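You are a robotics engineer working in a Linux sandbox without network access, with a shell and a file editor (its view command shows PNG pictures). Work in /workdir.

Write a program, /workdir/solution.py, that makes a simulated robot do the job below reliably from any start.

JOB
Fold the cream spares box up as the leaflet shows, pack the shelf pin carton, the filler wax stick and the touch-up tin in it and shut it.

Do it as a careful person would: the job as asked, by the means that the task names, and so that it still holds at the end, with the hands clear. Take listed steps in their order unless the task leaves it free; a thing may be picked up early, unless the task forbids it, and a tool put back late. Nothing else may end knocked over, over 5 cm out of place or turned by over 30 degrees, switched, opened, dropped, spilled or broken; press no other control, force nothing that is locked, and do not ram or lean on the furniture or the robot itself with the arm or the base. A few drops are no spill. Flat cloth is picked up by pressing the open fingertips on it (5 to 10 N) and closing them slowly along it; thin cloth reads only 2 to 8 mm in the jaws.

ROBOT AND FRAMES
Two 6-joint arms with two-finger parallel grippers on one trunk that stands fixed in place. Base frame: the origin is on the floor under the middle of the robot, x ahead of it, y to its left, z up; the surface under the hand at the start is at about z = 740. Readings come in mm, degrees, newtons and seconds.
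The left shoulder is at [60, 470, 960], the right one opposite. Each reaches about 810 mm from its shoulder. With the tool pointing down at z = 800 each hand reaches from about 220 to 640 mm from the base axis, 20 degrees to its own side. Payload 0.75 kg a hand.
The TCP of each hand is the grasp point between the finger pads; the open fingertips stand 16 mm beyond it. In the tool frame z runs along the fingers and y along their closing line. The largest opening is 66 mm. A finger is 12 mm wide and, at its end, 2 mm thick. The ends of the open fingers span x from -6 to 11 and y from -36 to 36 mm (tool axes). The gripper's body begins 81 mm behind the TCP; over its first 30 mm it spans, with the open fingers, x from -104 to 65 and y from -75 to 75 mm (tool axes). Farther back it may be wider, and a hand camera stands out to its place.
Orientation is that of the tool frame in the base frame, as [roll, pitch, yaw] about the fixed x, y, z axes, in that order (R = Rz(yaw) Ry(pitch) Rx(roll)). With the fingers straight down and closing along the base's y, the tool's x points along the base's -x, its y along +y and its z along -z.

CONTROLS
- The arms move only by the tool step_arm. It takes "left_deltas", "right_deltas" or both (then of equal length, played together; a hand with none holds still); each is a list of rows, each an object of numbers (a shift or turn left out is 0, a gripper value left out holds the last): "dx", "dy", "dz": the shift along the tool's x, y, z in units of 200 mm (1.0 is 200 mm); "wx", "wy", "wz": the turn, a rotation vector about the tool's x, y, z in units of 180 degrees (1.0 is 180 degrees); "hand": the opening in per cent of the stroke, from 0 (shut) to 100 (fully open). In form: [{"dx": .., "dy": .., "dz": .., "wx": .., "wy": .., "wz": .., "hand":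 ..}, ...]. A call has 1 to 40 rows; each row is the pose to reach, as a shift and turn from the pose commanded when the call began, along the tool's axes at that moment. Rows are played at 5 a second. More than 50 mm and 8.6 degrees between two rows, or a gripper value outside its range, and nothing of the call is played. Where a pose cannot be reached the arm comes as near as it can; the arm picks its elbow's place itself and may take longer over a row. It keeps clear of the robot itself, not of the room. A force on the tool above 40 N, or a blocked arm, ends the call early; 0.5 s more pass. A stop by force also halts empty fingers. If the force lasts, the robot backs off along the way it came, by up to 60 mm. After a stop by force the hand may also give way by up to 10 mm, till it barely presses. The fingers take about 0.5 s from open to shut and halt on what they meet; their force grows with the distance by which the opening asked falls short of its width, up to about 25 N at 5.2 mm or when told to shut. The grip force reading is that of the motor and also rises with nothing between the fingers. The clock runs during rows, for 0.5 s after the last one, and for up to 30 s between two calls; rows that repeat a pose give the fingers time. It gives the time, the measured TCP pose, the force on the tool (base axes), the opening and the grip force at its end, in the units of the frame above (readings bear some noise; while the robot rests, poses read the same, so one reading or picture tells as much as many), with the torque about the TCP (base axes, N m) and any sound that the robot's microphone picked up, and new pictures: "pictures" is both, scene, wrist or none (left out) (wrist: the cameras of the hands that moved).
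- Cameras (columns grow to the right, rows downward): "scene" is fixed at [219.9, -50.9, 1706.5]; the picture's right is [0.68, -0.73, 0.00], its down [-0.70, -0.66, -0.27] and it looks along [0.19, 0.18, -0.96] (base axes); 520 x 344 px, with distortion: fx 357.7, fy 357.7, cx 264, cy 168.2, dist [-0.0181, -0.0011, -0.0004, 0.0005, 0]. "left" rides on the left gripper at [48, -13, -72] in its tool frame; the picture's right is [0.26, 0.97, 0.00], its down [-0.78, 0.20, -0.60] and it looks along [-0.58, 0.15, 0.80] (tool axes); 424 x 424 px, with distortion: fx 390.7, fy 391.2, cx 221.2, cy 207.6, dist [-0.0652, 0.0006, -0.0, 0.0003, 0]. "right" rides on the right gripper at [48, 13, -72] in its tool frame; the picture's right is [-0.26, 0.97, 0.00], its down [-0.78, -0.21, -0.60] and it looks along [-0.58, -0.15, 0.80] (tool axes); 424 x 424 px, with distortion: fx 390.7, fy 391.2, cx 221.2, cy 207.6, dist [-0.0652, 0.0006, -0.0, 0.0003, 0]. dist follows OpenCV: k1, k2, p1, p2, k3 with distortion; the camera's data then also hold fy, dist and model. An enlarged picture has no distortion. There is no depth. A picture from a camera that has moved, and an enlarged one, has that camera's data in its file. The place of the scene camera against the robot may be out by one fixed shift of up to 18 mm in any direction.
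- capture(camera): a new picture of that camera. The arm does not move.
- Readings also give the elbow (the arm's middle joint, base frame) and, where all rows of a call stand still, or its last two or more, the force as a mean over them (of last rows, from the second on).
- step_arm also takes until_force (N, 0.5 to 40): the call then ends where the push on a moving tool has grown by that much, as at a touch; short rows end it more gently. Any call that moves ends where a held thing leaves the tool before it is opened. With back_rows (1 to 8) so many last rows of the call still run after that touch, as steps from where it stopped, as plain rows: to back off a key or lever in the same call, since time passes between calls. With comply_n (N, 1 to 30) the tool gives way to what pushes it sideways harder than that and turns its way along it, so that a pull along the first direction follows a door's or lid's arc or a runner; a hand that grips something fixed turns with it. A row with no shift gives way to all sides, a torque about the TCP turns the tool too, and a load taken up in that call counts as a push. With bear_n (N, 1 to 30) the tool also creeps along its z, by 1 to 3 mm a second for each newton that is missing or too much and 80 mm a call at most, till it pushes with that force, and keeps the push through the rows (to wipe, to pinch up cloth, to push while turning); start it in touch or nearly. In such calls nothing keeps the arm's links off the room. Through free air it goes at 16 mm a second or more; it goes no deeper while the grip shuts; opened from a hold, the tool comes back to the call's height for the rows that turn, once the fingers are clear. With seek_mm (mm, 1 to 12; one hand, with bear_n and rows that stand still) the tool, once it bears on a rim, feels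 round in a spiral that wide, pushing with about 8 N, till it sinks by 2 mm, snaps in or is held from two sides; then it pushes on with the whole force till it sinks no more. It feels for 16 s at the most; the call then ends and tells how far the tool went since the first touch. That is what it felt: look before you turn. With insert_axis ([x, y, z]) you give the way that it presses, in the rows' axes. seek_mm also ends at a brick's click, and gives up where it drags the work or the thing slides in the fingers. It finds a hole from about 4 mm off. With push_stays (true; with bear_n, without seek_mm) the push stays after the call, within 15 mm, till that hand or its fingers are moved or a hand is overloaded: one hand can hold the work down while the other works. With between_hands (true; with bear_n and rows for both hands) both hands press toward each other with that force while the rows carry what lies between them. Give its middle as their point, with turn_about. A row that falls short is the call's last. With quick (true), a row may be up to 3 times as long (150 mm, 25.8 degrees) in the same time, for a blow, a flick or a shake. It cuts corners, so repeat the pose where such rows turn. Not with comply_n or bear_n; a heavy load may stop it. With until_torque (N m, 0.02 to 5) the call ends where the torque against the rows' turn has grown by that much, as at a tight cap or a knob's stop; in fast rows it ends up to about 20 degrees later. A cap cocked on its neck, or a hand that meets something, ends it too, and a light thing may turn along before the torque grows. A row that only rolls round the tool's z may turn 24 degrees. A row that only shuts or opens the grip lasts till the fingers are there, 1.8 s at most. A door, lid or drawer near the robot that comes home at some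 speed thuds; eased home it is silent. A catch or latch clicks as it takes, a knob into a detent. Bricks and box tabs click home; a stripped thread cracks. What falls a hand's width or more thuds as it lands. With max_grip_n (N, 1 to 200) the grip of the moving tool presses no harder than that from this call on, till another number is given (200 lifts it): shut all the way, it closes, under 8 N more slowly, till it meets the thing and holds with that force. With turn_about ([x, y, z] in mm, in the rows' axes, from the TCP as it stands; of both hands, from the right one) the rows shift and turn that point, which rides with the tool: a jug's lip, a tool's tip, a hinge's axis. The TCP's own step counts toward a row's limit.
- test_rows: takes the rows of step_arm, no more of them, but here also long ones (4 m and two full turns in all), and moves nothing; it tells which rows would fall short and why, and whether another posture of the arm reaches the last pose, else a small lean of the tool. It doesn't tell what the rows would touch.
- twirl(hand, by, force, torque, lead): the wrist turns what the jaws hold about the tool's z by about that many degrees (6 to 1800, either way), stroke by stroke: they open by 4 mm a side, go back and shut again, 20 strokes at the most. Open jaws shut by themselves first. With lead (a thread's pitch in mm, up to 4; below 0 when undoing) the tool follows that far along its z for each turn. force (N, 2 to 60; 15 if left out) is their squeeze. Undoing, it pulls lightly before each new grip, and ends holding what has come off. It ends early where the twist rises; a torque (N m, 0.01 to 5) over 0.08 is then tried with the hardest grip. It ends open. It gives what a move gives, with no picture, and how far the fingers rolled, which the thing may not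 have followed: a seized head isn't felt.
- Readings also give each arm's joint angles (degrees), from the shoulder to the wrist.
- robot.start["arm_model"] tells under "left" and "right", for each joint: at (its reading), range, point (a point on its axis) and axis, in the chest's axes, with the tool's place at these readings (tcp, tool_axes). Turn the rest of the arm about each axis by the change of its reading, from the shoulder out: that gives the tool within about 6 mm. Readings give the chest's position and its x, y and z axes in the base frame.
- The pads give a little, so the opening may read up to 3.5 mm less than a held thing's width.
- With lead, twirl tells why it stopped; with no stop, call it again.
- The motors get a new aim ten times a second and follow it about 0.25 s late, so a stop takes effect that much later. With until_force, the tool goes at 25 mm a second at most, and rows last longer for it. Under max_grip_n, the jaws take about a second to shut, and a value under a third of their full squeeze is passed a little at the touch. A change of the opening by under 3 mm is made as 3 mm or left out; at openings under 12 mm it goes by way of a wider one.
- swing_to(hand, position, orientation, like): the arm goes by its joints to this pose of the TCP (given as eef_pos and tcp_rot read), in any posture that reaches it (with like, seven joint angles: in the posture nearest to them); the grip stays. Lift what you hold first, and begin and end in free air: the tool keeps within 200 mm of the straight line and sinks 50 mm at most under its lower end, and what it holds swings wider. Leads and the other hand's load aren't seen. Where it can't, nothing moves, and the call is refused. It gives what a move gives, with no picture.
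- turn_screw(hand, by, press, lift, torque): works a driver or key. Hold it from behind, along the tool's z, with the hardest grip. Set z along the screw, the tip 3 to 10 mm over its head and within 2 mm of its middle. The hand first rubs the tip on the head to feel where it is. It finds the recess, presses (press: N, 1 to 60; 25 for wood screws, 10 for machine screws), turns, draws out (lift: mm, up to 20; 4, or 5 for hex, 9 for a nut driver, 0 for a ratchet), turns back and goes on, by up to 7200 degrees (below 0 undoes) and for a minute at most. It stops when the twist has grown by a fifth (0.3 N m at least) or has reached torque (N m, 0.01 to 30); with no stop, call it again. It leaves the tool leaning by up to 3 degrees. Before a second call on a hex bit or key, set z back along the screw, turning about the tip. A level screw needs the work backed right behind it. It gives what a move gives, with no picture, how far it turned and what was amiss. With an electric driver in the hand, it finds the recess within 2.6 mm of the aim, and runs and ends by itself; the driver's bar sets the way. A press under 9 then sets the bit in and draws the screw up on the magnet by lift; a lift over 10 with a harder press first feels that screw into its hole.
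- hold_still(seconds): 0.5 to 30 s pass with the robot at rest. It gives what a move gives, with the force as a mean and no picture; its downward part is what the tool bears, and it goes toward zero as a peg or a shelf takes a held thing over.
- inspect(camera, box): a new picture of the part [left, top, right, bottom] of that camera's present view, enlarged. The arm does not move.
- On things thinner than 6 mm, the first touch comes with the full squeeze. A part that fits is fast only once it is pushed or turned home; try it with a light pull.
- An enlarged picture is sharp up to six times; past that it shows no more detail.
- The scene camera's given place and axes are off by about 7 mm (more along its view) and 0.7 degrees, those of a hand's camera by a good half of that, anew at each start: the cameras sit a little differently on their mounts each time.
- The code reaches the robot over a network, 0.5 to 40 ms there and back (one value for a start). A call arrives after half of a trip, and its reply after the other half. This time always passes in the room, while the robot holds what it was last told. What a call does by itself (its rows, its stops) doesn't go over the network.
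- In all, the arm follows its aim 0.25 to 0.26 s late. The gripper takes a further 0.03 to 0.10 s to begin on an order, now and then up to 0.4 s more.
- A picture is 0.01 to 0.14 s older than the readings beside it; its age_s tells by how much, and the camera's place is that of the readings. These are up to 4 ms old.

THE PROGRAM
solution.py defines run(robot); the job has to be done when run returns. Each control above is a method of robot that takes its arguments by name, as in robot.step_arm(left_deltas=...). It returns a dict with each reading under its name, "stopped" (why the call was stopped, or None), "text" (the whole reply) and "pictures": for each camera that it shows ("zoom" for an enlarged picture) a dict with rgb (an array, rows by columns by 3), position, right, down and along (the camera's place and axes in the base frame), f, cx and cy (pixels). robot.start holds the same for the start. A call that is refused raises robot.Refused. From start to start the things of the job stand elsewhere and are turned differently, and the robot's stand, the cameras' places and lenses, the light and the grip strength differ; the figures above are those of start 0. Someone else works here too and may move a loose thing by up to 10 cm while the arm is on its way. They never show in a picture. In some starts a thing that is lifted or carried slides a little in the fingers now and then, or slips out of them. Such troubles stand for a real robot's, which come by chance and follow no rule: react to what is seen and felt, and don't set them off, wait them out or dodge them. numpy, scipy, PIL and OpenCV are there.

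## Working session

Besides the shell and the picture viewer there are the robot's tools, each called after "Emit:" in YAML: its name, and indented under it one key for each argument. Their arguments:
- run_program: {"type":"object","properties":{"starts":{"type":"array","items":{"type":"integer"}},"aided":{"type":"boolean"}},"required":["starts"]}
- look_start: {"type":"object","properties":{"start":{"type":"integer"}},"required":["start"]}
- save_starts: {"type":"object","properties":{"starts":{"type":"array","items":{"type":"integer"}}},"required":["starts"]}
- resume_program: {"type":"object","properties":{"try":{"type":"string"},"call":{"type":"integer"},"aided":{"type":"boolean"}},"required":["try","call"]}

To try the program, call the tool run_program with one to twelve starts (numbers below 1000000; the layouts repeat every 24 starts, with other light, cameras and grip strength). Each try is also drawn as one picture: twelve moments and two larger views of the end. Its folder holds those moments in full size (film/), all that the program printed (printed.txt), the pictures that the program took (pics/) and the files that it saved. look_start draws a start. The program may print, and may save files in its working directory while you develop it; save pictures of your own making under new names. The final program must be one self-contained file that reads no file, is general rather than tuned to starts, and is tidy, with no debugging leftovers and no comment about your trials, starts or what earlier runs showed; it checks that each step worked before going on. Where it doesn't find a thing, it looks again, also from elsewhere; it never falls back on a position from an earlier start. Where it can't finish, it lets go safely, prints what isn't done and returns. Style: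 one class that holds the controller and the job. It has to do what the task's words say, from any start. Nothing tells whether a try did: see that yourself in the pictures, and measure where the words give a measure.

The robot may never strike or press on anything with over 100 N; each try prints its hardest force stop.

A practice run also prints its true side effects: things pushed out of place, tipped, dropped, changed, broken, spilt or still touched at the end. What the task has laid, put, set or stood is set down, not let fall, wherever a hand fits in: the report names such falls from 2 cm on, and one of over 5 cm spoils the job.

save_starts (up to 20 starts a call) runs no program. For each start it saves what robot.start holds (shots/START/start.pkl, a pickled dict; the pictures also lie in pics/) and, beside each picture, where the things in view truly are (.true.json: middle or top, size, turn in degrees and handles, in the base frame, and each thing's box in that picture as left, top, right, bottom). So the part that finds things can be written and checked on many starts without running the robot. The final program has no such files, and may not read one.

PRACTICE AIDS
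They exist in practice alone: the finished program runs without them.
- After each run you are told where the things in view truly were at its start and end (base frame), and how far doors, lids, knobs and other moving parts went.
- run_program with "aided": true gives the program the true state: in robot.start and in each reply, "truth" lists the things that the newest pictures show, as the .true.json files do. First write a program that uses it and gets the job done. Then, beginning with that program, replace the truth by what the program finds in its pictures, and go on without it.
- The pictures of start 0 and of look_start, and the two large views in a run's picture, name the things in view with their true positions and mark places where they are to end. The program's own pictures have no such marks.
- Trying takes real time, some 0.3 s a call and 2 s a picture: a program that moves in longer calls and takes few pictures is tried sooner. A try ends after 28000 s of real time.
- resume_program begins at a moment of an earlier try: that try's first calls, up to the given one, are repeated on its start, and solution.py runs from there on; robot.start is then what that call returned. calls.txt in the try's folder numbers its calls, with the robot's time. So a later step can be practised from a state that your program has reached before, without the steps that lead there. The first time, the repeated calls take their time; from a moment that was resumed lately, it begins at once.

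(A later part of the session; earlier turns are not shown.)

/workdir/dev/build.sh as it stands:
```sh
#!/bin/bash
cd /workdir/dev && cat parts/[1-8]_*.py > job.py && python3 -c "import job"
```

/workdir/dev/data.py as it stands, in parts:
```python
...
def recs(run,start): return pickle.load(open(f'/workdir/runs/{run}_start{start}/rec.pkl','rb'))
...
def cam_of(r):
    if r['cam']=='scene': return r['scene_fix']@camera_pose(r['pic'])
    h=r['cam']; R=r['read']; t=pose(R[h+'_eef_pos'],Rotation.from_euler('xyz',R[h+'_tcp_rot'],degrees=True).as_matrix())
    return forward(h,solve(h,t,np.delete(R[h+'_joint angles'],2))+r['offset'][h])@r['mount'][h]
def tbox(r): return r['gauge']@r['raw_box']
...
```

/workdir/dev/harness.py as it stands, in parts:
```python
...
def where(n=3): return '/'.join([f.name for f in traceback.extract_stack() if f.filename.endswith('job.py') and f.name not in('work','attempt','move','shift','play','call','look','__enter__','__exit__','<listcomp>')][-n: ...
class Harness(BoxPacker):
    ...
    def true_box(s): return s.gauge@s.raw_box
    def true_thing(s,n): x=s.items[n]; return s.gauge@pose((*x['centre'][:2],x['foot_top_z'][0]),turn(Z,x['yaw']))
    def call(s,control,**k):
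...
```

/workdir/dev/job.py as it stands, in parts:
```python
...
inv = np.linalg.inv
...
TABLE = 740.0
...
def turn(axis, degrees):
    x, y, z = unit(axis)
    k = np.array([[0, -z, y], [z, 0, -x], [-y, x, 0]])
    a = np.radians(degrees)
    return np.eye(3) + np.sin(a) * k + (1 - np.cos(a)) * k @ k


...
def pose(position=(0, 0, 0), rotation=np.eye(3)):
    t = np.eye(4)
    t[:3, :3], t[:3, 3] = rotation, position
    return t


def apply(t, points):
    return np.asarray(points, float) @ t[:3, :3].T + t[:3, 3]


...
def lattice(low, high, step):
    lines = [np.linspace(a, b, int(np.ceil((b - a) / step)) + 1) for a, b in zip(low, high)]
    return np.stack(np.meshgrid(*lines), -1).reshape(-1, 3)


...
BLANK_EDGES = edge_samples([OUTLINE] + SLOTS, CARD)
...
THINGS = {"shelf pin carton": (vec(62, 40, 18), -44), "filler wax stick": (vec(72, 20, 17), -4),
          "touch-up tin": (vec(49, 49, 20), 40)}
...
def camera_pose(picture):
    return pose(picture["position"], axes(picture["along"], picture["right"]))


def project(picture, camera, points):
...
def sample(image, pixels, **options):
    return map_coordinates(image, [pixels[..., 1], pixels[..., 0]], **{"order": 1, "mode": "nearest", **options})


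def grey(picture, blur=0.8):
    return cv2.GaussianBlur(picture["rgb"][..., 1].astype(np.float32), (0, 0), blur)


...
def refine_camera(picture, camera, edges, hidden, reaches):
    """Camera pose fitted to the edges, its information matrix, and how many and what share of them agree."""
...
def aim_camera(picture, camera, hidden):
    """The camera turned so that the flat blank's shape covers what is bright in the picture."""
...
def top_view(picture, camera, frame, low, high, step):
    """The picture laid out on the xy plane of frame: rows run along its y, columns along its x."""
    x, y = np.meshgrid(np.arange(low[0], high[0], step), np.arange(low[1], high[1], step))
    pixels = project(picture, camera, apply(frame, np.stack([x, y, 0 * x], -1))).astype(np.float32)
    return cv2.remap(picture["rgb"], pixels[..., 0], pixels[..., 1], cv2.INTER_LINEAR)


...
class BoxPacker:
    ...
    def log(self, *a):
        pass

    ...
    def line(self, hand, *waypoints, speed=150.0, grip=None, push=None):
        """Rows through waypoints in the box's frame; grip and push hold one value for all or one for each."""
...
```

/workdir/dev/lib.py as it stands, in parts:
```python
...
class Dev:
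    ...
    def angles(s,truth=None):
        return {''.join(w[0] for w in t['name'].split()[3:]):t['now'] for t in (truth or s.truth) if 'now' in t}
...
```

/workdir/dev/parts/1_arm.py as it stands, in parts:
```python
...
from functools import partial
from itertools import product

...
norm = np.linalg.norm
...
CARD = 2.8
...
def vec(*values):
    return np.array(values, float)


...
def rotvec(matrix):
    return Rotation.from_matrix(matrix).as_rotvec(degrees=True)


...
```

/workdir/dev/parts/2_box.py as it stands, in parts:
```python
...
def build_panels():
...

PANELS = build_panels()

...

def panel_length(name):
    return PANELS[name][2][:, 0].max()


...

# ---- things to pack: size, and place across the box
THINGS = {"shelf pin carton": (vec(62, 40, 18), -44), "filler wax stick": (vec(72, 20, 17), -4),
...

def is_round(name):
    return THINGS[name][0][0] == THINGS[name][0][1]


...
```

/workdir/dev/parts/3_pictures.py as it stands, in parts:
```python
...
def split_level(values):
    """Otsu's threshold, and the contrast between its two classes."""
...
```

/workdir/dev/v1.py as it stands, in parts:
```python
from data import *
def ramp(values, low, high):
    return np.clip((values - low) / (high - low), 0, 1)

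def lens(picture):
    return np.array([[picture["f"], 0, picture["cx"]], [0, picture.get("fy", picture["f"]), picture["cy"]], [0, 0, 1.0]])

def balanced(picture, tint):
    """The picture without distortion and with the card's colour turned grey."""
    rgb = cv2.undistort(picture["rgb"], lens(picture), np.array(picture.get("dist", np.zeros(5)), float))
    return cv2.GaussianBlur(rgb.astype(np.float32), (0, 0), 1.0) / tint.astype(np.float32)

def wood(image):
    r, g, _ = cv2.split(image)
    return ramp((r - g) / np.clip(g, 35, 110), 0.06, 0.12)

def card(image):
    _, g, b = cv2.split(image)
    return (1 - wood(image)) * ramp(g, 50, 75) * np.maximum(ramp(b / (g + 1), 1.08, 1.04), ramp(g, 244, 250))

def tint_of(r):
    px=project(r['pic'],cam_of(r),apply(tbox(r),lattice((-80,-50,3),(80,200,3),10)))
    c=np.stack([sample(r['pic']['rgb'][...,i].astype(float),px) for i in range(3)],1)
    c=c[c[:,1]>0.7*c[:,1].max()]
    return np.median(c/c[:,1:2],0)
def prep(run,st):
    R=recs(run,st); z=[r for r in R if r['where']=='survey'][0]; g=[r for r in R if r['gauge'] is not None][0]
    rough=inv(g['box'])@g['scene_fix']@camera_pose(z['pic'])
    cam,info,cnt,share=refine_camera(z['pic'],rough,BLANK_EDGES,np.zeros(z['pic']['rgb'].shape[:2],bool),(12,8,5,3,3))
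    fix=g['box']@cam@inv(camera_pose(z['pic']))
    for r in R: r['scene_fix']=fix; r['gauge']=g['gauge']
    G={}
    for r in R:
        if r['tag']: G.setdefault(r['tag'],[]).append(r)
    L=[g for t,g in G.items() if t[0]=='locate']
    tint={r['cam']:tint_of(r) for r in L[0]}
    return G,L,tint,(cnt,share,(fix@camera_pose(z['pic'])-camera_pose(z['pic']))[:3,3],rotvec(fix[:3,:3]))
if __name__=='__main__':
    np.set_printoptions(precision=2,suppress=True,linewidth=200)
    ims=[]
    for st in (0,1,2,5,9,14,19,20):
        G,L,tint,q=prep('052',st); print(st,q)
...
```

View /workdir/tmp/a.png

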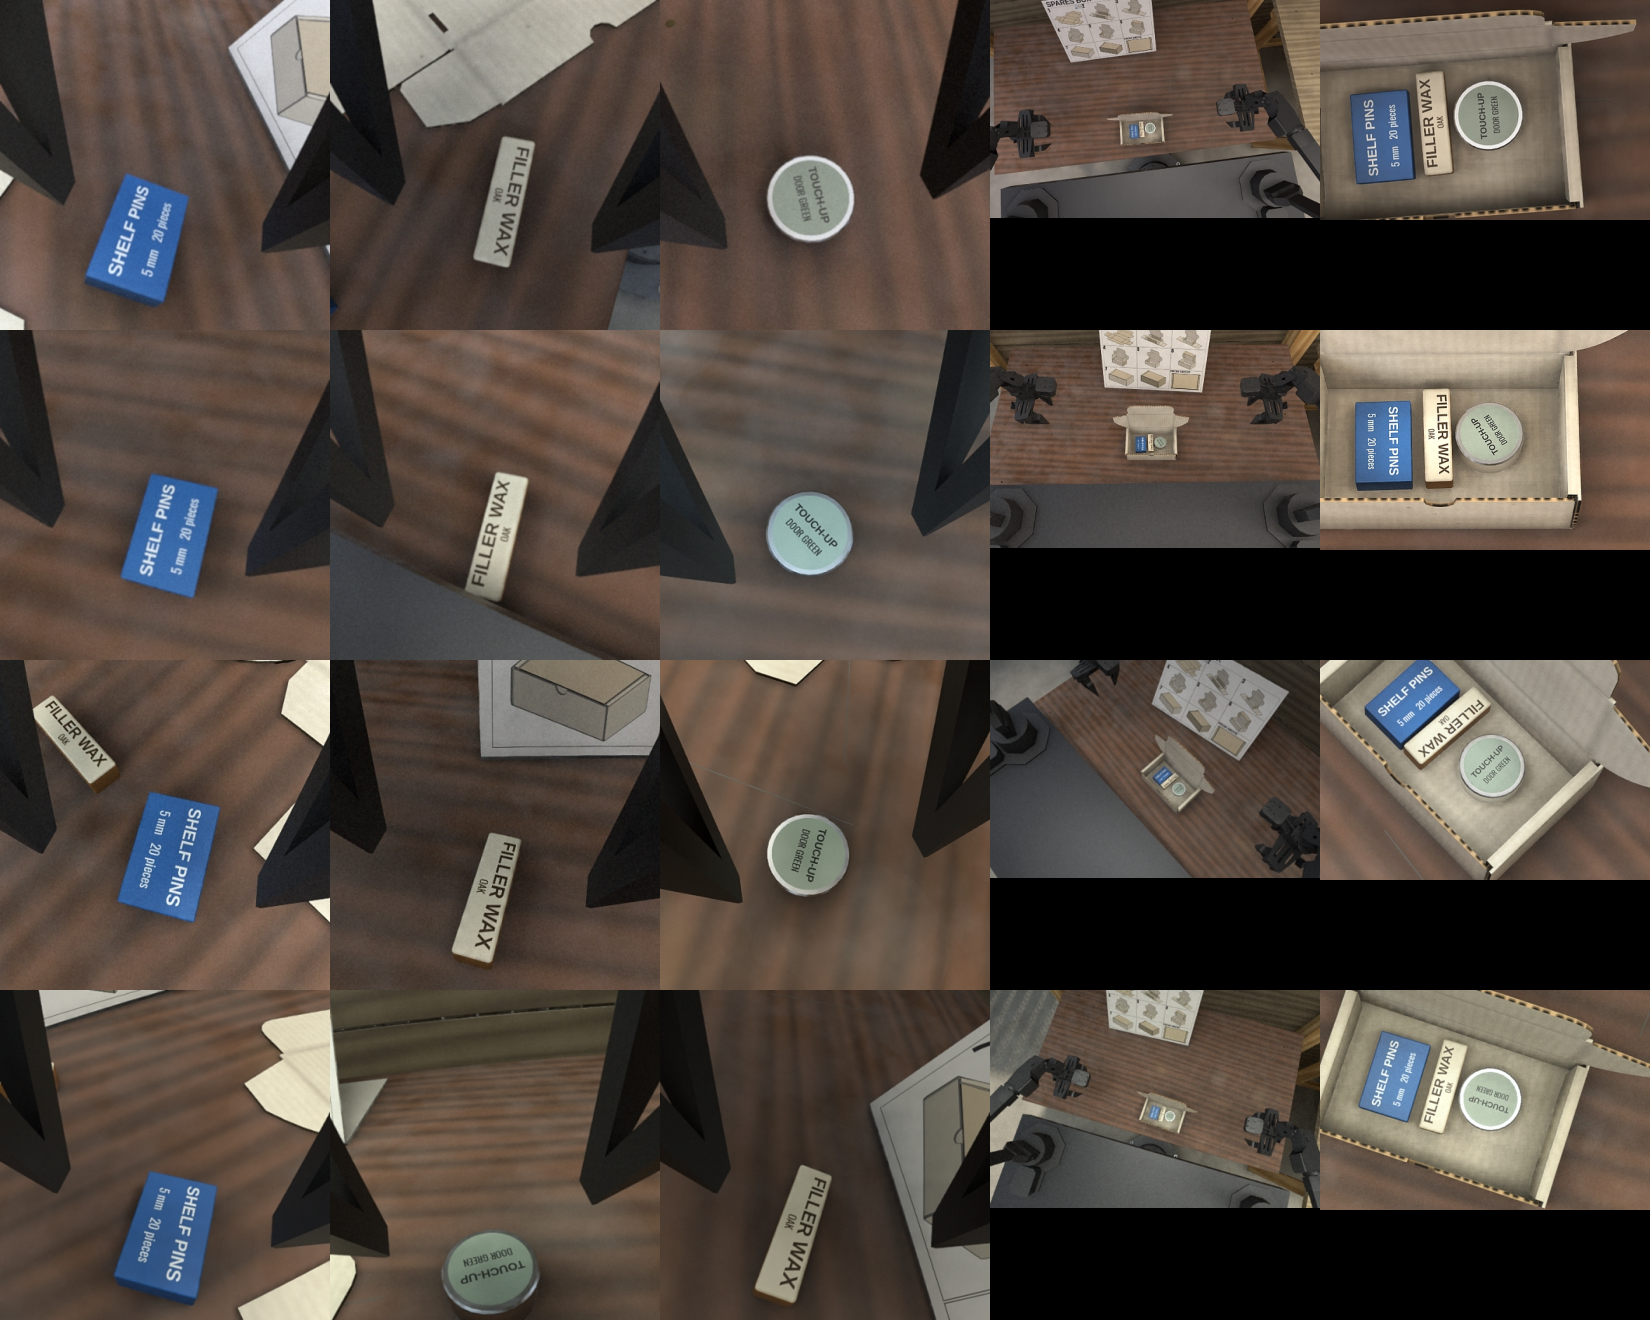

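```bash
cd /workdir/dev && cat > starts.py <<'E'
from data import *
import json
def start(n):
    s=pickle.load(open(f'/workdir/shots/{n}/start.pkl','rb')); t={x['name']:x for x in json.load(open(f'/workdir/shots/{n}/pics/000_scene.true.json'))['things']}
    f=lambda x:pose((*x['centre'][:2],740),turn(Z,x['yaw'])); p=s['pictures']['scene']; box=f(t['cream spares box'])
    cam=aim_camera(p,inv(box)@camera_pose(p),grey(p)<0) if 0 else inv(box)@camera_pose(p)
    cam,_,c,sh=refine_camera(p,cam,BLANK_EDGES,cv2.dilate((p['rgb'][...,0]<55).astype(np.uint8),np.ones((5,5)))>0,(12,8,5,3,2,2))
    return p,box@cam,box,{k:f(t[k]) for k in THINGS},sh
E
python3 - <<'E'
from starts import *
np.set_printoptions(precision=2,suppress=True,linewidth=200)
ims=[]
for n in range(24):
    p,cam,box,T,sh=start(n)
    def col(P): return np.stack([sample(p['rgb'][...,i].astype(float),project(p,cam,apply(box,P))) for i in range(3)],1)
    c=col(lattice((-80,-50,3),(80,200,3),6)); c=c[c[:,1]>.7*c[:,1].max()]
    w=col(np.vstack([lattice((150,70,0),(230,250,0),6),lattice((-230,70,0),(-150,250,0),6)]))
    a=np.median(c/c[:,1:2],0); b=np.median(w/w[:,1:2],0)
    print(n,round(sh,2),'sat',round((c.max(1)>252).mean(),2),a[[0,2]],(b/a)[[0,2]],end=' | ' if n%2==0 else '\n')
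    v=top_view(p,cam,pose((0,0,TABLE),turn(Z,-90)),(-600,100),(600,800),3)[::-1].copy()
    for x in(180,680): cv2.line(v,(0,(800-x)//3),(400,(800-x)//3),(0,255,0))
    ims.append(v)
cv2.imwrite('/workdir/tmp/a.png',np.vstack([np.hstack(ims[i:i+4]) for i in range(0,24,4)])[...,::-1])
E
```

```text
0 0.98 sat 0.52 [1.09 0.83] [1.24 0.94] | 1 0.99 sat 0.0 [1.07 0.9 ] [1.21 0.94]
2 1.0 sat 0.0 [1.15 0.83] [1.21 0.94] | 3 0.98 sat 0.0 [1.09 0.89] [1.18 0.98]
4 1.0 sat 0.0 [1.03 0.9 ] [1.24 0.92] | 5 0.99 sat 0.0 [1.07 0.88] [1.12 1.  ]
6 0.95 sat 0.59 [1.06 0.87] [1.17 0.96] | 7 0.99 sat 0.0 [1.06 0.9 ] [1.19 0.97]
8 0.99 sat 0.0 [1.09 0.84] [1.19 0.94] | 9 1.0 sat 0.0 [1.03 0.9 ] [1.2  0.96]
10 0.99 sat 0.0 [1.01 0.92] [1.21 0.95] | 11 0.97 sat 0.0 [1.01 0.91] [1.16 0.97]
12 0.98 sat 0.0 [1.16 0.85] [1.22 0.94] | 13 1.0 sat 0.96 [1.   0.88] [1.32 0.9 ]
14 0.99 sat 0.0 [1.03 0.87] [1.19 0.96] | 15 1.0 sat 0.27 [1.13 0.85] [1.24 0.93]
16 0.99 sat 0.0 [1.12 0.85] [1.17 0.97] | 17 0.98 sat 0.0 [1.08 0.84] [1.2  0.95]
18 1.0 sat 0.0 [1.05 0.9 ] [1.21 0.95] | 19 1.0 sat 0.0 [1.05 0.89] [1.18 0.96]
20 0.99 sat 0.0 [1.08 0.9 ] [1.21 0.96] | 21 1.0 sat 0.0 [1.02 0.91] [1.2  0.95]
22 0.97 sat 0.99 [1. 1.] [1.24 0.88] | 23 0.98 sat 0.0 [1.07 0.87] [1.22 0.94]
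```

View /workdir/tmp/a.png

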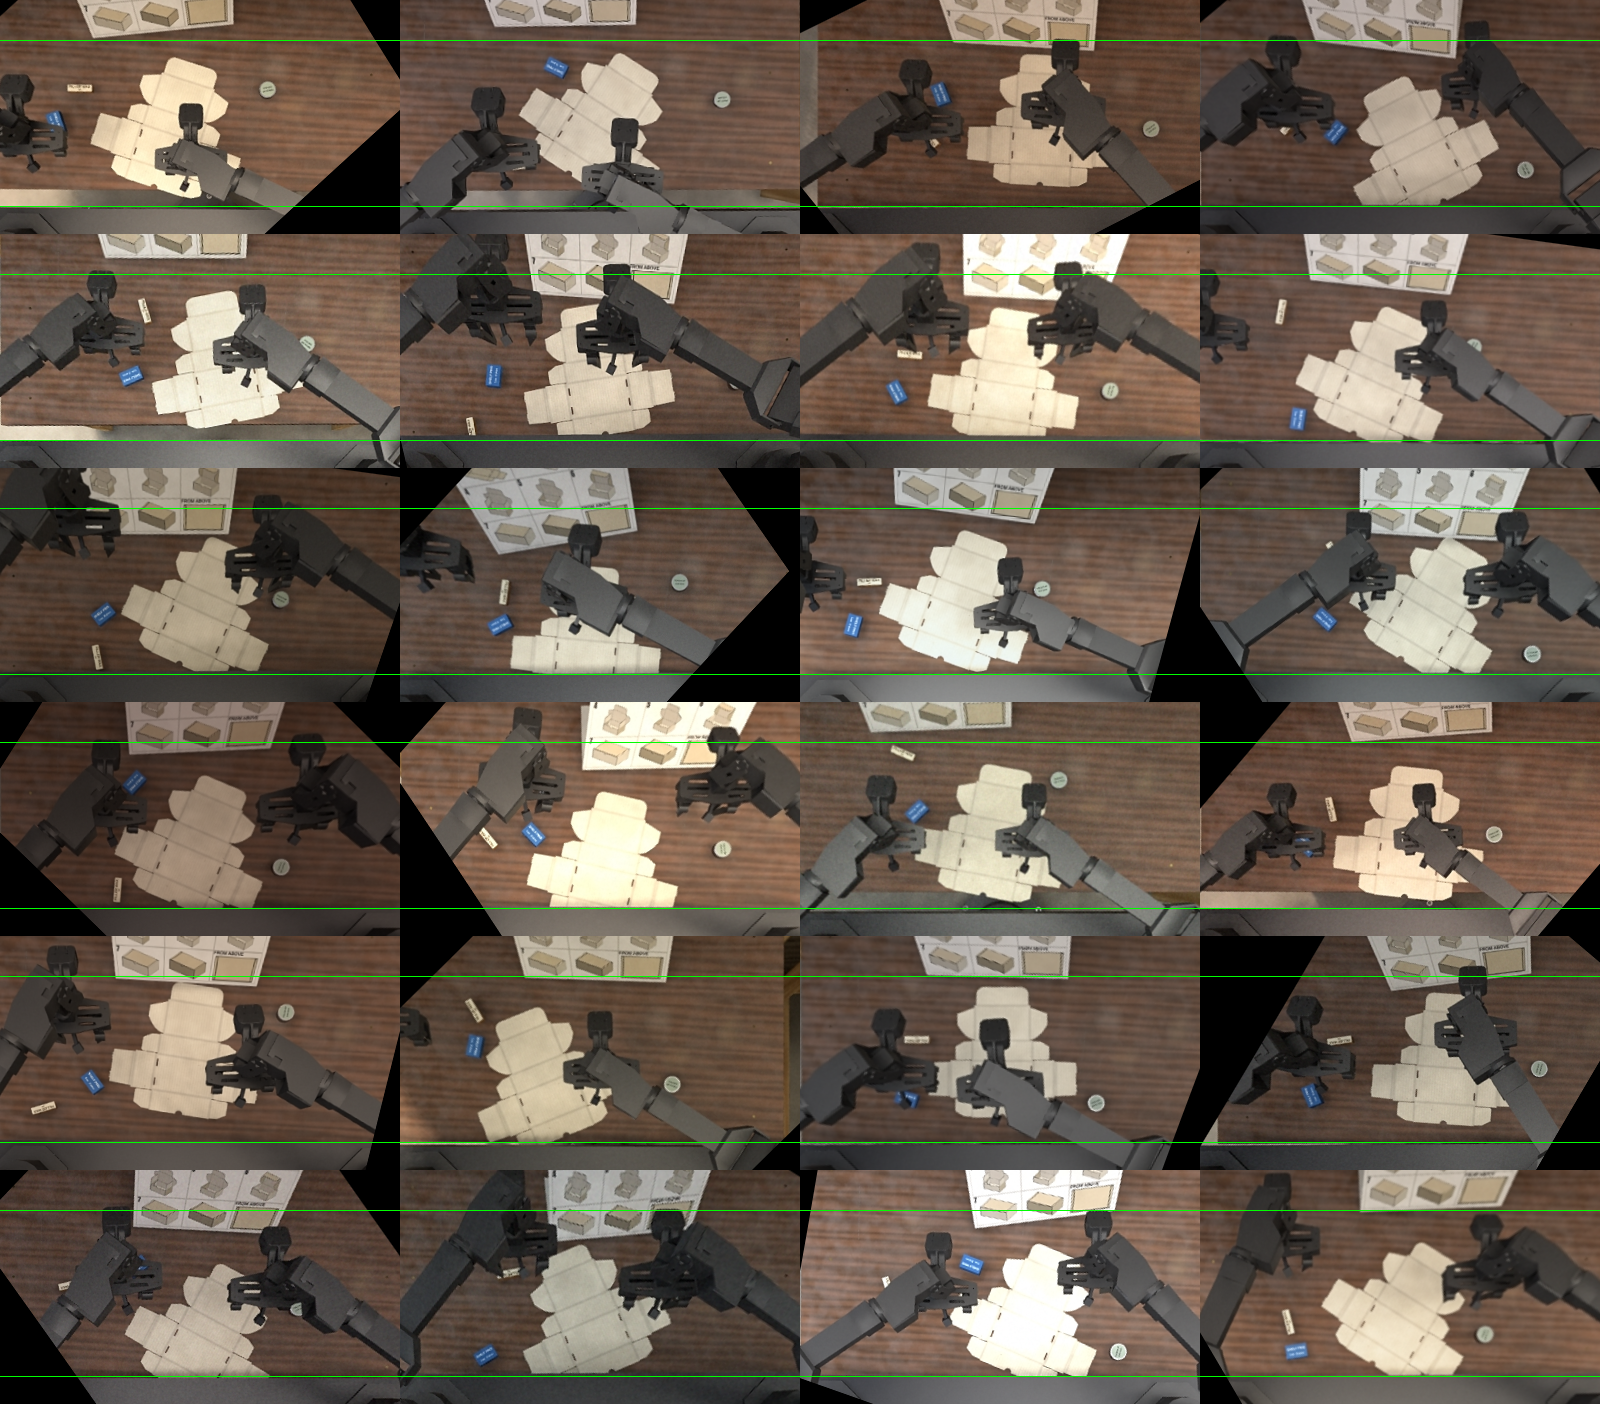

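```bash
cd /workdir/dev && cp -r parts old/parts_052 && python3 - <<'E'
def sub(f,a,b):
    s=open(f).read(); assert s.count(a)==1,(f,a,s.count(a)); open(f,'w').write(s.replace(a,b))
def cut(f,a,b,new):
    s=open(f).read(); i=s.index(a); j=s.index(b,i) if b else len(s); open(f,'w').write(s[:i]+new+s[j:])
sub('parts/1_arm.py','import product','import combinations, product')
F='parts/2_box.py'
cut(F,'PANELS = build_panels()','def panel_length','''def outline_points(outline, step=15):
    return np.vstack([np.linspace(a, b, int(norm(b - a) / step) + 1, endpoint=False)
                      for a, b in zip(outline, np.roll(outline, -1, 0))])


PANELS = build_panels()
HINGES = {name: inv(PANELS[parent][1]) @ flat for name, (parent, flat, _) in PANELS.items() if parent}
RIMS = {name: outline_points(outline) for name, (_, _, outline) in PANELS.items()}


def panel_poses(angles):
    """Each panel's frame in the box's frame, with the creases bent by these angles."""
    poses = {"base": PANELS["base"][1]}
    for name, hinge in HINGES.items():
        angle = np.radians(angles.get(name, 0))
        c, s = np.cos(angle), np.sin(angle)
        poses[name] = poses[PANELS[name][0]] @ hinge @ [[c, 0, -s, 0], [0, 1, 0, 0], [s, 0, c, 0], [0, 0, 0, 1]]
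    return poses


def panel_pose(name, angles):
    return panel_poses(angles)[name]


''')
cut(F,'# ---- things to pack','def is_round','''# ---- things to pack: size, place across the box, and colour on top
THINGS = {"shelf pin carton": (vec(62, 40, 18), -44, "blue"), "filler wax stick": (vec(72, 20, 17), -4, "cream"),
          "touch-up tin": (vec(49, 49, 20), 40, "green")}


''')
s=open('parts/3_pictures.py').read().rstrip()+'''


def ramp(values, low, high):
    return np.clip((values - low) / (high - low), 0, 1)


def card_tint(shots):
    """The card's hue in these pictures of the flat blank; inferred from the table's where the card is overexposed."""
    seen = np.vstack([top_view(picture, camera, pose(), (-240, -60), (240, 280), 4).reshape(-1, 3)
                      for picture, camera in shots])
    seen = seen[seen.min(1) > 12]
    hue, bright = seen / seen[:, 1:2], seen[:, 1] > split_level(seen[:, 1])[0]
    if (seen[bright].max(1) > 252).mean() < 0.5:
        return np.median(hue[bright & (seen.max(1) <= 252)], 0)
    return np.median(hue[~bright & (hue[:, 0] > np.percentile(hue[~bright, 0], 25))], 0) / (1.22, 1, 0.94)


def balanced(picture, camera, tint):
    """A view: the picture without distortion, with the card's hue made grey and the table's brightness made 75."""
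    lens = np.array([[picture["f"], 0, picture["cx"]], [0, picture.get("fy", picture["f"]), picture["cy"]], [0, 0, 1.0]])
    rgb = cv2.undistort(picture["rgb"], lens, np.array(picture.get("dist", np.zeros(5)), float))
    rgb = np.where(rgb[..., :2].max(2, keepdims=True) > 252, rgb[..., 1:2], rgb / tint)
    rgb = cv2.GaussianBlur(rgb.astype(np.float32), (0, 0), 1.0)
    table = rgb[rgb[..., 0] > 1.1 * rgb[..., 1] + 2, 1]
    rgb *= 75 / np.median(table) if len(table) > 2000 else 1
    view = {key: picture[key] for key in ("f", "fy", "cx", "cy") if key in picture}
    r, g, b = cv2.split(rgb + 1)
    wood = ramp((r - g) / np.clip(g, 35, 110), 0.06, 0.12)
    return {**view, "rgb": rgb, "lens": lens, "camera": camera, "wood": wood,
            "card": (1 - wood) * ramp(g, 50, 75) * ramp(b / g, 1.08, 1.04)}


def contours(view):
    """Thin lines along the steps in brightness, from 0 to 1 by their strength."""
    level = np.log(view["rgb"][..., 1] + 40)
    dx, dy = cv2.Sobel(level, -1, 1, 0), cv2.Sobel(level, -1, 0, 1)
    lines = cv2.Canny((1000 * dx).astype(np.int16), (1000 * dy).astype(np.int16), 1, 1, L2gradient=True) > 0
    return lines * ramp(cv2.magnitude(dx, dy), 0.08, 0.4)


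FACE, LINE = 1, 2


def sketch(view, box, poses):
    """A drawing of the box as this view shows it, with the flags FACE and LINE."""
    frames = inv(view["camera"]) @ box @ np.array(list(poses.values()))
    rims = [apply(frame, RIMS[name]) for name, frame in zip(poses, frames)]
    distance = (frames[:, :3, 2] * frames[:, :3, 3]).sum(1)
    toward = -np.sign(distance)[:, None] * frames[:, :3, 2]
    height, firsts = np.vstack(rims) @ toward.T + abs(distance), np.cumsum([0, *map(len, rims[:-1])])
    may_hide = (np.maximum.reduceat(height, firsts) > 1.5) & (np.minimum.reduceat(height, firsts).T < -1.5)
    drawing, left = np.zeros(view["wood"].shape, np.uint8), np.ones(len(rims))
    for _ in rims:
        i = (may_hide @ left - 100 * left).argmin()
        left[i] = 0
        if rims[i][:, 2].max() > 10:
            faces = [(rims[i] + side * CARD / 2 * toward[i]) @ view["lens"].T for side in (-1, 1)]
            back, front = [(16 * p[:, :2] / np.maximum(p[:, 2:], 10)).astype(np.int32) for p in faces]
            cv2.polylines(drawing, [back], True, LINE, 2, shift=4)
            cv2.fillPoly(drawing, [front], FACE, shift=4)
            cv2.polylines(drawing, [front], True, FACE | LINE, 2, shift=4)
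    return drawing


def total(image, mask):
    return cv2.mean(image, mask)[0] * cv2.countNonZero(mask)


def climb(score, x, steps):
    """Pattern search for the highest score, along single parameters and along pairs of them."""
    singles = list(np.eye(len(x)))
    pairs = [a + sign * b for a, b in combinations(singles, 2) for sign in (1, -1)]
    best = score(x)
    for step, way, sign in product(steps, singles + pairs + singles, (1, -1)):
        while (value := score(x + sign * step * way)) > best:
            best, x = value, x + sign * step * way
    return x


def fit_box(views, box, angles, names, moved):
    """The box's frame and crease angles that best explain the views, and the share of it that lies on bare table.

    The named creases are searched over their whole range, and so is the frame if the box may have been moved.
    """
    sagging = [name for name, wall, least in (("back wall", "back wall", 20), ("front wall", "front wall", 20),
                                              ("lid", "back wall", 70)) if angles[wall] > least]
    free = list(dict.fromkeys([*names, *sagging]))
    stiffness = np.r_[1, 1, 1, [0.2 if name in names else 10 for name in free]]
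    gear = [1 / 3 if name == "back wall" else 1 / 2 if name == "lid" or "outer" in name else 1 for name in free]
    evidence = [(0.6 * view["card"] - view["wood"], 8 * contours(view)) for view in views]

    def state(x):
        bent = {**angles, **{name: angles[name] + change for name, change in zip(free, x[3:] * gear)}}
        return box @ pose((x[0], x[1], 0), turn(Z, x[2] / 2.5)), {**bent, "lid": min(bent["lid"], 92)}

    def drawings(x):
        frame, bent = state(x)
        poses = panel_poses(bent)
        return [sketch(view, frame, poses) for view in views]

    def score(x):
        return sum(total(faces, drawing & FACE) + total(lines, drawing & LINE)
                   for (faces, lines), drawing in zip(evidence, drawings(x))) - stiffness @ abs(x)

    x = np.zeros(3 + len(free))
    if moved:
        x = max((np.r_[shift, x[3:]] for shift in lattice((-100, -100, -100), (100, 100, 100), 25)), key=score)
        x[:3] = climb(lambda shift: score(np.r_[shift, x[3:]]), x[:3], (12, 6, 3))
    for steps in ((4, 2), (2, 1, 0.5)):
        for i, name in enumerate(names):
            scan = np.arange((-24 - angles[name]) / gear[i], (130 - angles[name]) / gear[i], 2)
            x = max([x] + [np.r_[x[:3 + i], change, x[4 + i:]] for change in scan], key=score)
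        x = climb(score, x, steps)
    faces = [drawing == FACE for drawing in drawings(x)]
    wood, card = [sum(view[kind][face].sum() for view, face in zip(views, faces)) for kind in ("wood", "card")]
    return *state(x), (wood + 50) / (wood + card + 50)


def thing_colour(view, colour, boxed):
    """How much each pixel looks like a thing of this colour; on the cream floor of the box, cream shows by its print."""
    r, g, b = cv2.split(view["rgb"] + 1)
    blue = cv2.morphologyEx(ramp((b - r) / (r + 20), 0.4, 0.8), cv2.MORPH_CLOSE, np.ones((7, 7)))
    green = ramp(r / g, 0.96, 0.92) * ramp(b / g, 1.16, 1.1) * ramp(g, 40, 60)
    cream = view["card"] * ramp(g, 80, 110) + ramp(b / g, 0.75, 0.6) * ramp(r / g, 1.15, 1.3)
    if boxed:
        printed = ramp(g / cv2.morphologyEx(g, cv2.MORPH_CLOSE, np.ones((11, 11))), 0.8, 0.6)
        cream = ramp(cv2.blur(printed * (1 - cv2.dilate(np.maximum(blue, green), np.ones((13, 13)))), (15, 15)), 0, 0.25)
    return {"blue": blue, "green": green, "cream": cream * (1 - blue) * (1 - green)}[colour]


def match_thing(view, name, frame, half, hidden=None):
    """A thing's frame within half of frame's origin, and how well it matches; without hidden, it is sought in the box."""
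    size, _, colour = THINGS[name]
    own = thing_colour(view, colour, hidden is None)
    own, ground = (own, np.ones_like(own)) if hidden is None else (own * ~hidden, np.maximum(view["wood"], 0.5 * hidden))
    step, reach = 1.5, 32
    level, corner = frame @ pose(size[2] * (0.6 if colour == "blue" else 0.95) * Z), np.add(half, step * reach)
    flat = top_view({**view, "rgb": np.dstack([own, ground - own])}, view["camera"], level, -corner, corner, step)
    own, ground = cv2.split(cv2.GaussianBlur(flat.astype(np.float32), (0, 0), 1.3))
    grid = np.stack(np.meshgrid(*[step * np.arange(-reach, reach + 1)] * 2), -1)
    best, place = -np.inf, frame
    for yaw in [0] if is_round(name) else range(0, 180, 2):
        if is_round(name):
            outside = norm(grid, axis=-1) - size[0] / 2 + 1.5
        else:
            outside = (abs(grid @ turn(Z, yaw)[:2, :2]) - size[:2] / 2).max(-1)
        inner, outer = [cv2.matchTemplate(image, (shape / shape.sum()).astype(np.float32), cv2.TM_CCORR)
                        for image, shape in ((own, ramp(outside, 0, -2)), (ground, ramp(abs(outside - 5), 5, 3)))]
        _, score, _, at = cv2.minMaxLoc(inner * outer)
        if score > best:
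            best, place = score, frame @ pose((*(step * np.array(at) - half), 0), turn(Z, yaw))
    return place, best


'''
open('parts/3_pictures.py','w').write(s)
E
./build.sh; cat > t_things.py <<'E'
from starts import *
np.set_printoptions(precision=1,suppress=True,linewidth=200)
def err(T,F,k):
    D=inv(T)@F; return f"{D[0,3]:.0f},{D[1,3]:.0f}"+('' if is_round(k) else f",{(rotvec(D[:3,:3])[2]+90)%180-90:.0f}d")
if __name__=='__main__':
  for n in range(24):
    p,cam,box,T,sh=start(n); tint=card_tint([(p,inv(box)@cam)]); v=balanced(p,cam,tint); h=sketch(v,box,panel_poses({}))>0; o=[]
    for k in THINGS:
        F,s=match_thing(v,k,pose((430,0,TABLE)),(260,520),h)
        h2=h.astype(np.uint8); cv2.circle(h2,project(p,cam,T[k][:3,3]+15*Z).astype(int),15,1,-1)
        F2,s2=match_thing(v,k,pose((430,0,TABLE)),(260,520),h2>0)
        o.append(f"{s:.2f}/{s2:.2f} ({err(T[k],F,k)})".ljust(30))
    print(n,(100*tint[[0,2]]).astype(int),*o)
E
python3 t_things.py
```

```text
0 [110  83] 0.40/0.00 (-17,5,51d)          0.78/0.14 (0,2,-2d)            0.58/0.00 (-1,3)              
1 [106  90] 0.38/0.00 (-14,-1,-85d)        0.28/0.28 (-738,172,-17d)      0.50/0.01 (1,-2)              
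2 [114  83] 0.34/0.00 (-17,-1,-79d)        0.20/0.16 (-35,20,-66d)        0.60/0.02 (-1,-1)             
3 [109  89] 0.28/0.00 (16,1,-85d)          0.23/0.20 (42,-11,-32d)        0.51/0.02 (-1,1)              
4 [102  90] 0.47/0.00 (1,1,1d)             0.78/0.21 (1,-1,1d)            0.32/0.00 (-0,-7)             
5 [107  88] 0.39/0.00 (-17,2,87d)          0.51/0.11 (16,2,3d)            0.03/0.03 (-310,-496)         
6 [106  86] 0.46/0.00 (2,-1,-1d)           0.71/0.22 (1,3,1d)             0.48/0.00 (3,-1)              
7 [106  90] 0.38/0.00 (-1,0,0d)            0.65/0.17 (-3,-2,0d)           0.26/0.01 (-11,2)             
8 [109  84] 0.41/0.04 (13,-1,86d)          0.73/0.13 (1,-2,1d)            0.55/0.02 (-1,-0)             
9 [102  90] 0.40/0.00 (-14,1,90d)          0.70/0.15 (1,-2,0d)            0.48/0.01 (-2,2)              
10 [100  92] 0.47/0.00 (1,-0,2d)            0.75/0.20 (-1,0,0d)            0.48/0.00 (0,3)               
11 [100  91] 0.37/0.00 (-14,-0,88d)         0.24/0.24 (567,356,-14d)       0.33/0.04 (-3,-1)             
12 [116  84] 0.40/0.00 (-14,-0,87d)         0.80/0.14 (-2,1,1d)            0.57/0.00 (-1,-1)             
13 [109  83] 0.37/0.00 (13,3,-88d)          0.54/0.23 (-6,-2,-2d)          0.45/0.00 (3,-1)              
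14 [102  87] 0.36/0.00 (-14,-1,-88d)        0.65/0.36 (1,-2,-1d)           0.35/0.03 (-0,-0)             
15 [113  84] 0.09/0.00 (36,-10,29d)         0.79/0.16 (1,-1,1d)            0.54/0.01 (-1,-2)             
16 [111  85] 0.51/0.00 (-3,1,-1d)           0.78/0.18 (0,-5,-1d)           0.57/0.00 (-3,-3)             
17 [107  83] 0.36/0.00 (-16,-0,87d)         0.71/0.20 (2,-0,-1d)           0.36/0.02 (0,-2)              
18 [104  90] 0.27/0.00 (18,-5,-77d)         0.59/0.20 (2,1,0d)             0.37/0.02 (-0,-2)             
19 [104  89] 0.34/0.00 (-20,5,68d)          0.61/0.17 (2,0,0d)             0.57/0.03 (-2,-1)             
20 [107  90] 0.07/0.00 (-27,-3,30d)         0.35/0.10 (32,0,9d)            0.23/0.05 (-7,-3)             
21 [101  90] 0.38/0.00 (13,-1,-87d)         0.39/0.12 (6,0,7d)             0.08/0.08 (-493,453)          
22 [101  92] 0.38/0.00 (-15,-3,89d)         0.31/0.23 (-39,5,-21d)         0.44/0.00 (-3,1)              
23 [107  86] 0.45/0.00 (1,-3,0d)            0.67/0.24 (-2,0,0d)            0.41/0.00 (-2,-2)             
```

```bash
cd /workdir/dev && cat > ed.py <<'E'
def sub(f,a,b):
    s=open(f).read(); assert s.count(a)==1,(f,a,s.count(a)); open(f,'w').write(s.replace(a,b))
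def cut(f,a,b,new):
    s=open(f).read(); i=s.index(a); j=s.index(b,i) if b else len(s); open(f,'w').write(s[:i]+new+s[j:])
E
python3 - <<'E'
from ed import *
F='parts/3_pictures.py'
sub(F,'ramp((b - r) / (r + 20), 0.4, 0.8)','ramp((b - r) / (g + 10), 0.35, 0.85)')
sub(F,'ramp(abs(outside - 5), 5, 3)','ramp(abs(outside - 7), 7, 4)')
sub(F,'cv2.minMaxLoc(inner * outer)','cv2.minMaxLoc(inner ** 2 * outer)')
E
./build.sh; python3 t_things.py | head -12; cat > t_things2.py <<'E'
from t_things import *
from v1 import prep
for st in eval(sys.argv[1]):
    G,L,tint,q=prep('052',st); R=recs('052',st); o={}
    tint={r['cam']:card_tint([(r['pic'],inv(tbox(r))@cam_of(r))]) for r in L[0]}
    for t,g in G.items():
        if t[0]=='locate': continue
        r=g[-1]; k=t[2]; x=r['items'][k]; T=r['gauge']@pose((*x['centre'][:2],x['foot_top_z'][0]),turn(Z,x['yaw']))
        v=balanced(r['pic'],cam_of(r),tint[r['cam']]); box=tbox(r)
        if norm((inv(box)@T)[:2,3])<80: F,s=match_thing(v,k,box@pose(CARD*Z),(70,30)); key='box'
        else: F,s=match_thing(v,k,pose((*T[:2,3]+7,TABLE)),(130,130),sketch(v,box,panel_poses(r['known']))>0); key=t[0]
        o.setdefault((key,k[-3:]),[]).append(f"{s:.2f}({err(T,F,k)})")
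        if key=='box':
            for k2 in THINGS:
                if norm(np.subtract(r['items'][k2]['centre'][:2],box[:2,3]))>100: o.setdefault(('none',k2[-3:]),[]).append(f"{match_thing(v,k2,box@pose(CARD*Z),(70,30))[1]:.2f}")
    for key in('find','sight','box','none'):
        if any(a==key for a,b in o): print(st,key,*[f"{b}: {' '.join(v[:3])}" for (a,b),v in o.items() if a==key])
E
python3 t_things2.py '[1,5,9,14,20,0]'
```

```text
0 [110  83] 0.27/0.00 (-15,6,53d)          0.78/0.04 (0,2,0d)             0.59/0.00 (-1,3)              
1 [106  90] 0.52/0.00 (-0,1,1d)            0.13/0.13 (-733,205,-15d)      0.51/0.00 (1,-2)              
2 [114  83] 0.37/0.00 (-2,-1,1d)           0.06/0.06 (-114,-538,80d)      0.62/0.00 (-1,-1)             
3 [109  89] 0.36/0.00 (-1,3,-1d)           0.09/0.09 (-435,256,-54d)      0.52/0.00 (-1,1)              
4 [102  90] 0.57/0.00 (1,1,1d)             0.72/0.07 (1,-1,1d)            0.18/0.00 (-0,-7)             
5 [107  88] 0.46/0.00 (-2,0,1d)            0.38/0.05 (12,1,1d)            0.00/0.00 (-309,-497)         
6 [106  86] 0.59/0.00 (2,-1,-1d)           0.73/0.14 (1,1,1d)             0.40/0.00 (3,-1)              
7 [106  90] 0.50/0.00 (-1,0,0d)            0.76/0.08 (-3,-2,0d)           0.14/0.00 (-10,3)             
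8 [109  84] 0.55/0.00 (-2,-0,0d)           0.73/0.06 (1,-2,1d)            0.59/0.00 (-1,-0)             
9 [102  90] 0.53/0.00 (1,0,-2d)            0.79/0.04 (1,-2,0d)            0.54/0.00 (-2,2)              
10 [100  92] 0.61/0.00 (1,-0,2d)            0.79/0.15 (-1,0,0d)            0.38/0.00 (0,3)               
11 [100  91] 0.45/0.00 (2,-0,4d)            0.09/0.09 (556,355,6d)         0.37/0.01 (0,-1)              
1 find ton: 0.72(-0,0,1d) 0.73(-1,-1,1d) 0.73(-1,-1,1d) ick: 0.73(-1,0,1d) 0.62(1,0,-1d) 0.63(1,0,-1d) tin: 0.77(0,1) 0.76(0,1)
1 sight ton: 0.64(1,-1,1d) 0.70(-2,2,1d) ick: 0.82(-0,-1,1d) 0.75(-0,3,1d) 0.77(-1,3,-0d) tin: 0.77(2,3)
1 box ton: 0.69(-0,0,0d) ick: 0.26(-0,1,1d) tin: 0.84(-1,-1)
1 none ick: 0.01 tin: 0.00 0.00
5 find ton: 0.65(-0,-0,0d) 0.64(-0,-0,0d) ick: 0.31(17,-1,6d) 0.30(17,-1,6d) tin: 0.71(1,1) 0.71(1,1)
5 sight ton: 0.68(-0,-0,0d) ick: 0.62(0,0,0d) tin: 0.78(-1,1)
5 box ton: 0.78(-2,-1,-0d) ick: 0.25(-3,2,-0d) tin: 0.77(1,-0)
5 none ick: 0.03 tin: 0.00 0.00
9 find ton: 0.60(0,0,-2d) 0.63(0,-0,-1d) 0.63(0,-0,-1d) ick: 0.69(-0,1,0d) 0.66(3,1,-1d) 0.66(3,1,-1d) tin: 0.71(0,0) 0.72(-0,0) 0.74(-0,0)
9 sight ton: 0.77(-1,-1,0d) 0.75(-3,0,-1d) ick: 0.67(-1,-2,0d) 0.59(-0,1,-1d) tin: 0.70(0,-1) 0.77(0,-1)
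9 box ton: 0.70(1,-0,0d) ick: 0.62(5,7,-2d) tin: 0.76(0,-1)
9 none ick: 0.01 tin: 0.00 0.00
14 find ton: 0.66(-0,0,0d) 0.67(0,0,0d) 0.67(0,0,0d) ick: 0.77(2,-1,-1d) 0.78(2,-1,-1d) 0.76(0,0,-1d) tin: 0.73(0,0) 0.74(-0,0) 0.73(-0,0)
14 sight ton: 0.64(-2,-0,0d) 0.71(-1,-0,0d) tin: 0.65(1,-2) 0.73(-0,0) ick: 0.68(0,-0,-1d) 0.71(0,0,-1d)
14 box ton: 0.41(0,-1,-0d) ick: 0.20(-2,2,-0d) tin: 0.72(-1,-1)
14 none ick: 0.01 tin: 0.00 0.00
20 find ton: 0.73(-0,-0,-0d) 0.20(-4,15,10d) 0.29(-2,10,8d) ick: 0.01(-36,32,-71d) 0.00(-36,35,-73d) tin: 0.72(0,0) 0.72(-1,-0) 0.73(-1,-0)
20 sight ton: 0.60(-2,-0,-0d) 0.70(-2,-2,-0d) tin: 0.77(0,0) 0.77(-0,0) ick: 0.72(0,1,1d)
20 box ton: 0.64(-0,-1,0d) ick: 0.66(-4,6,0d) tin: 0.74(-1,-0)
20 none ick: 0.02 tin: 0.00 0.00
0 find ton: 0.45(3,0,0d) ick: 0.68(1,-2,-1d) tin: 0.72(-1,0) 0.77(1,1)
0 sight tin: 0.69(-1,0)
```

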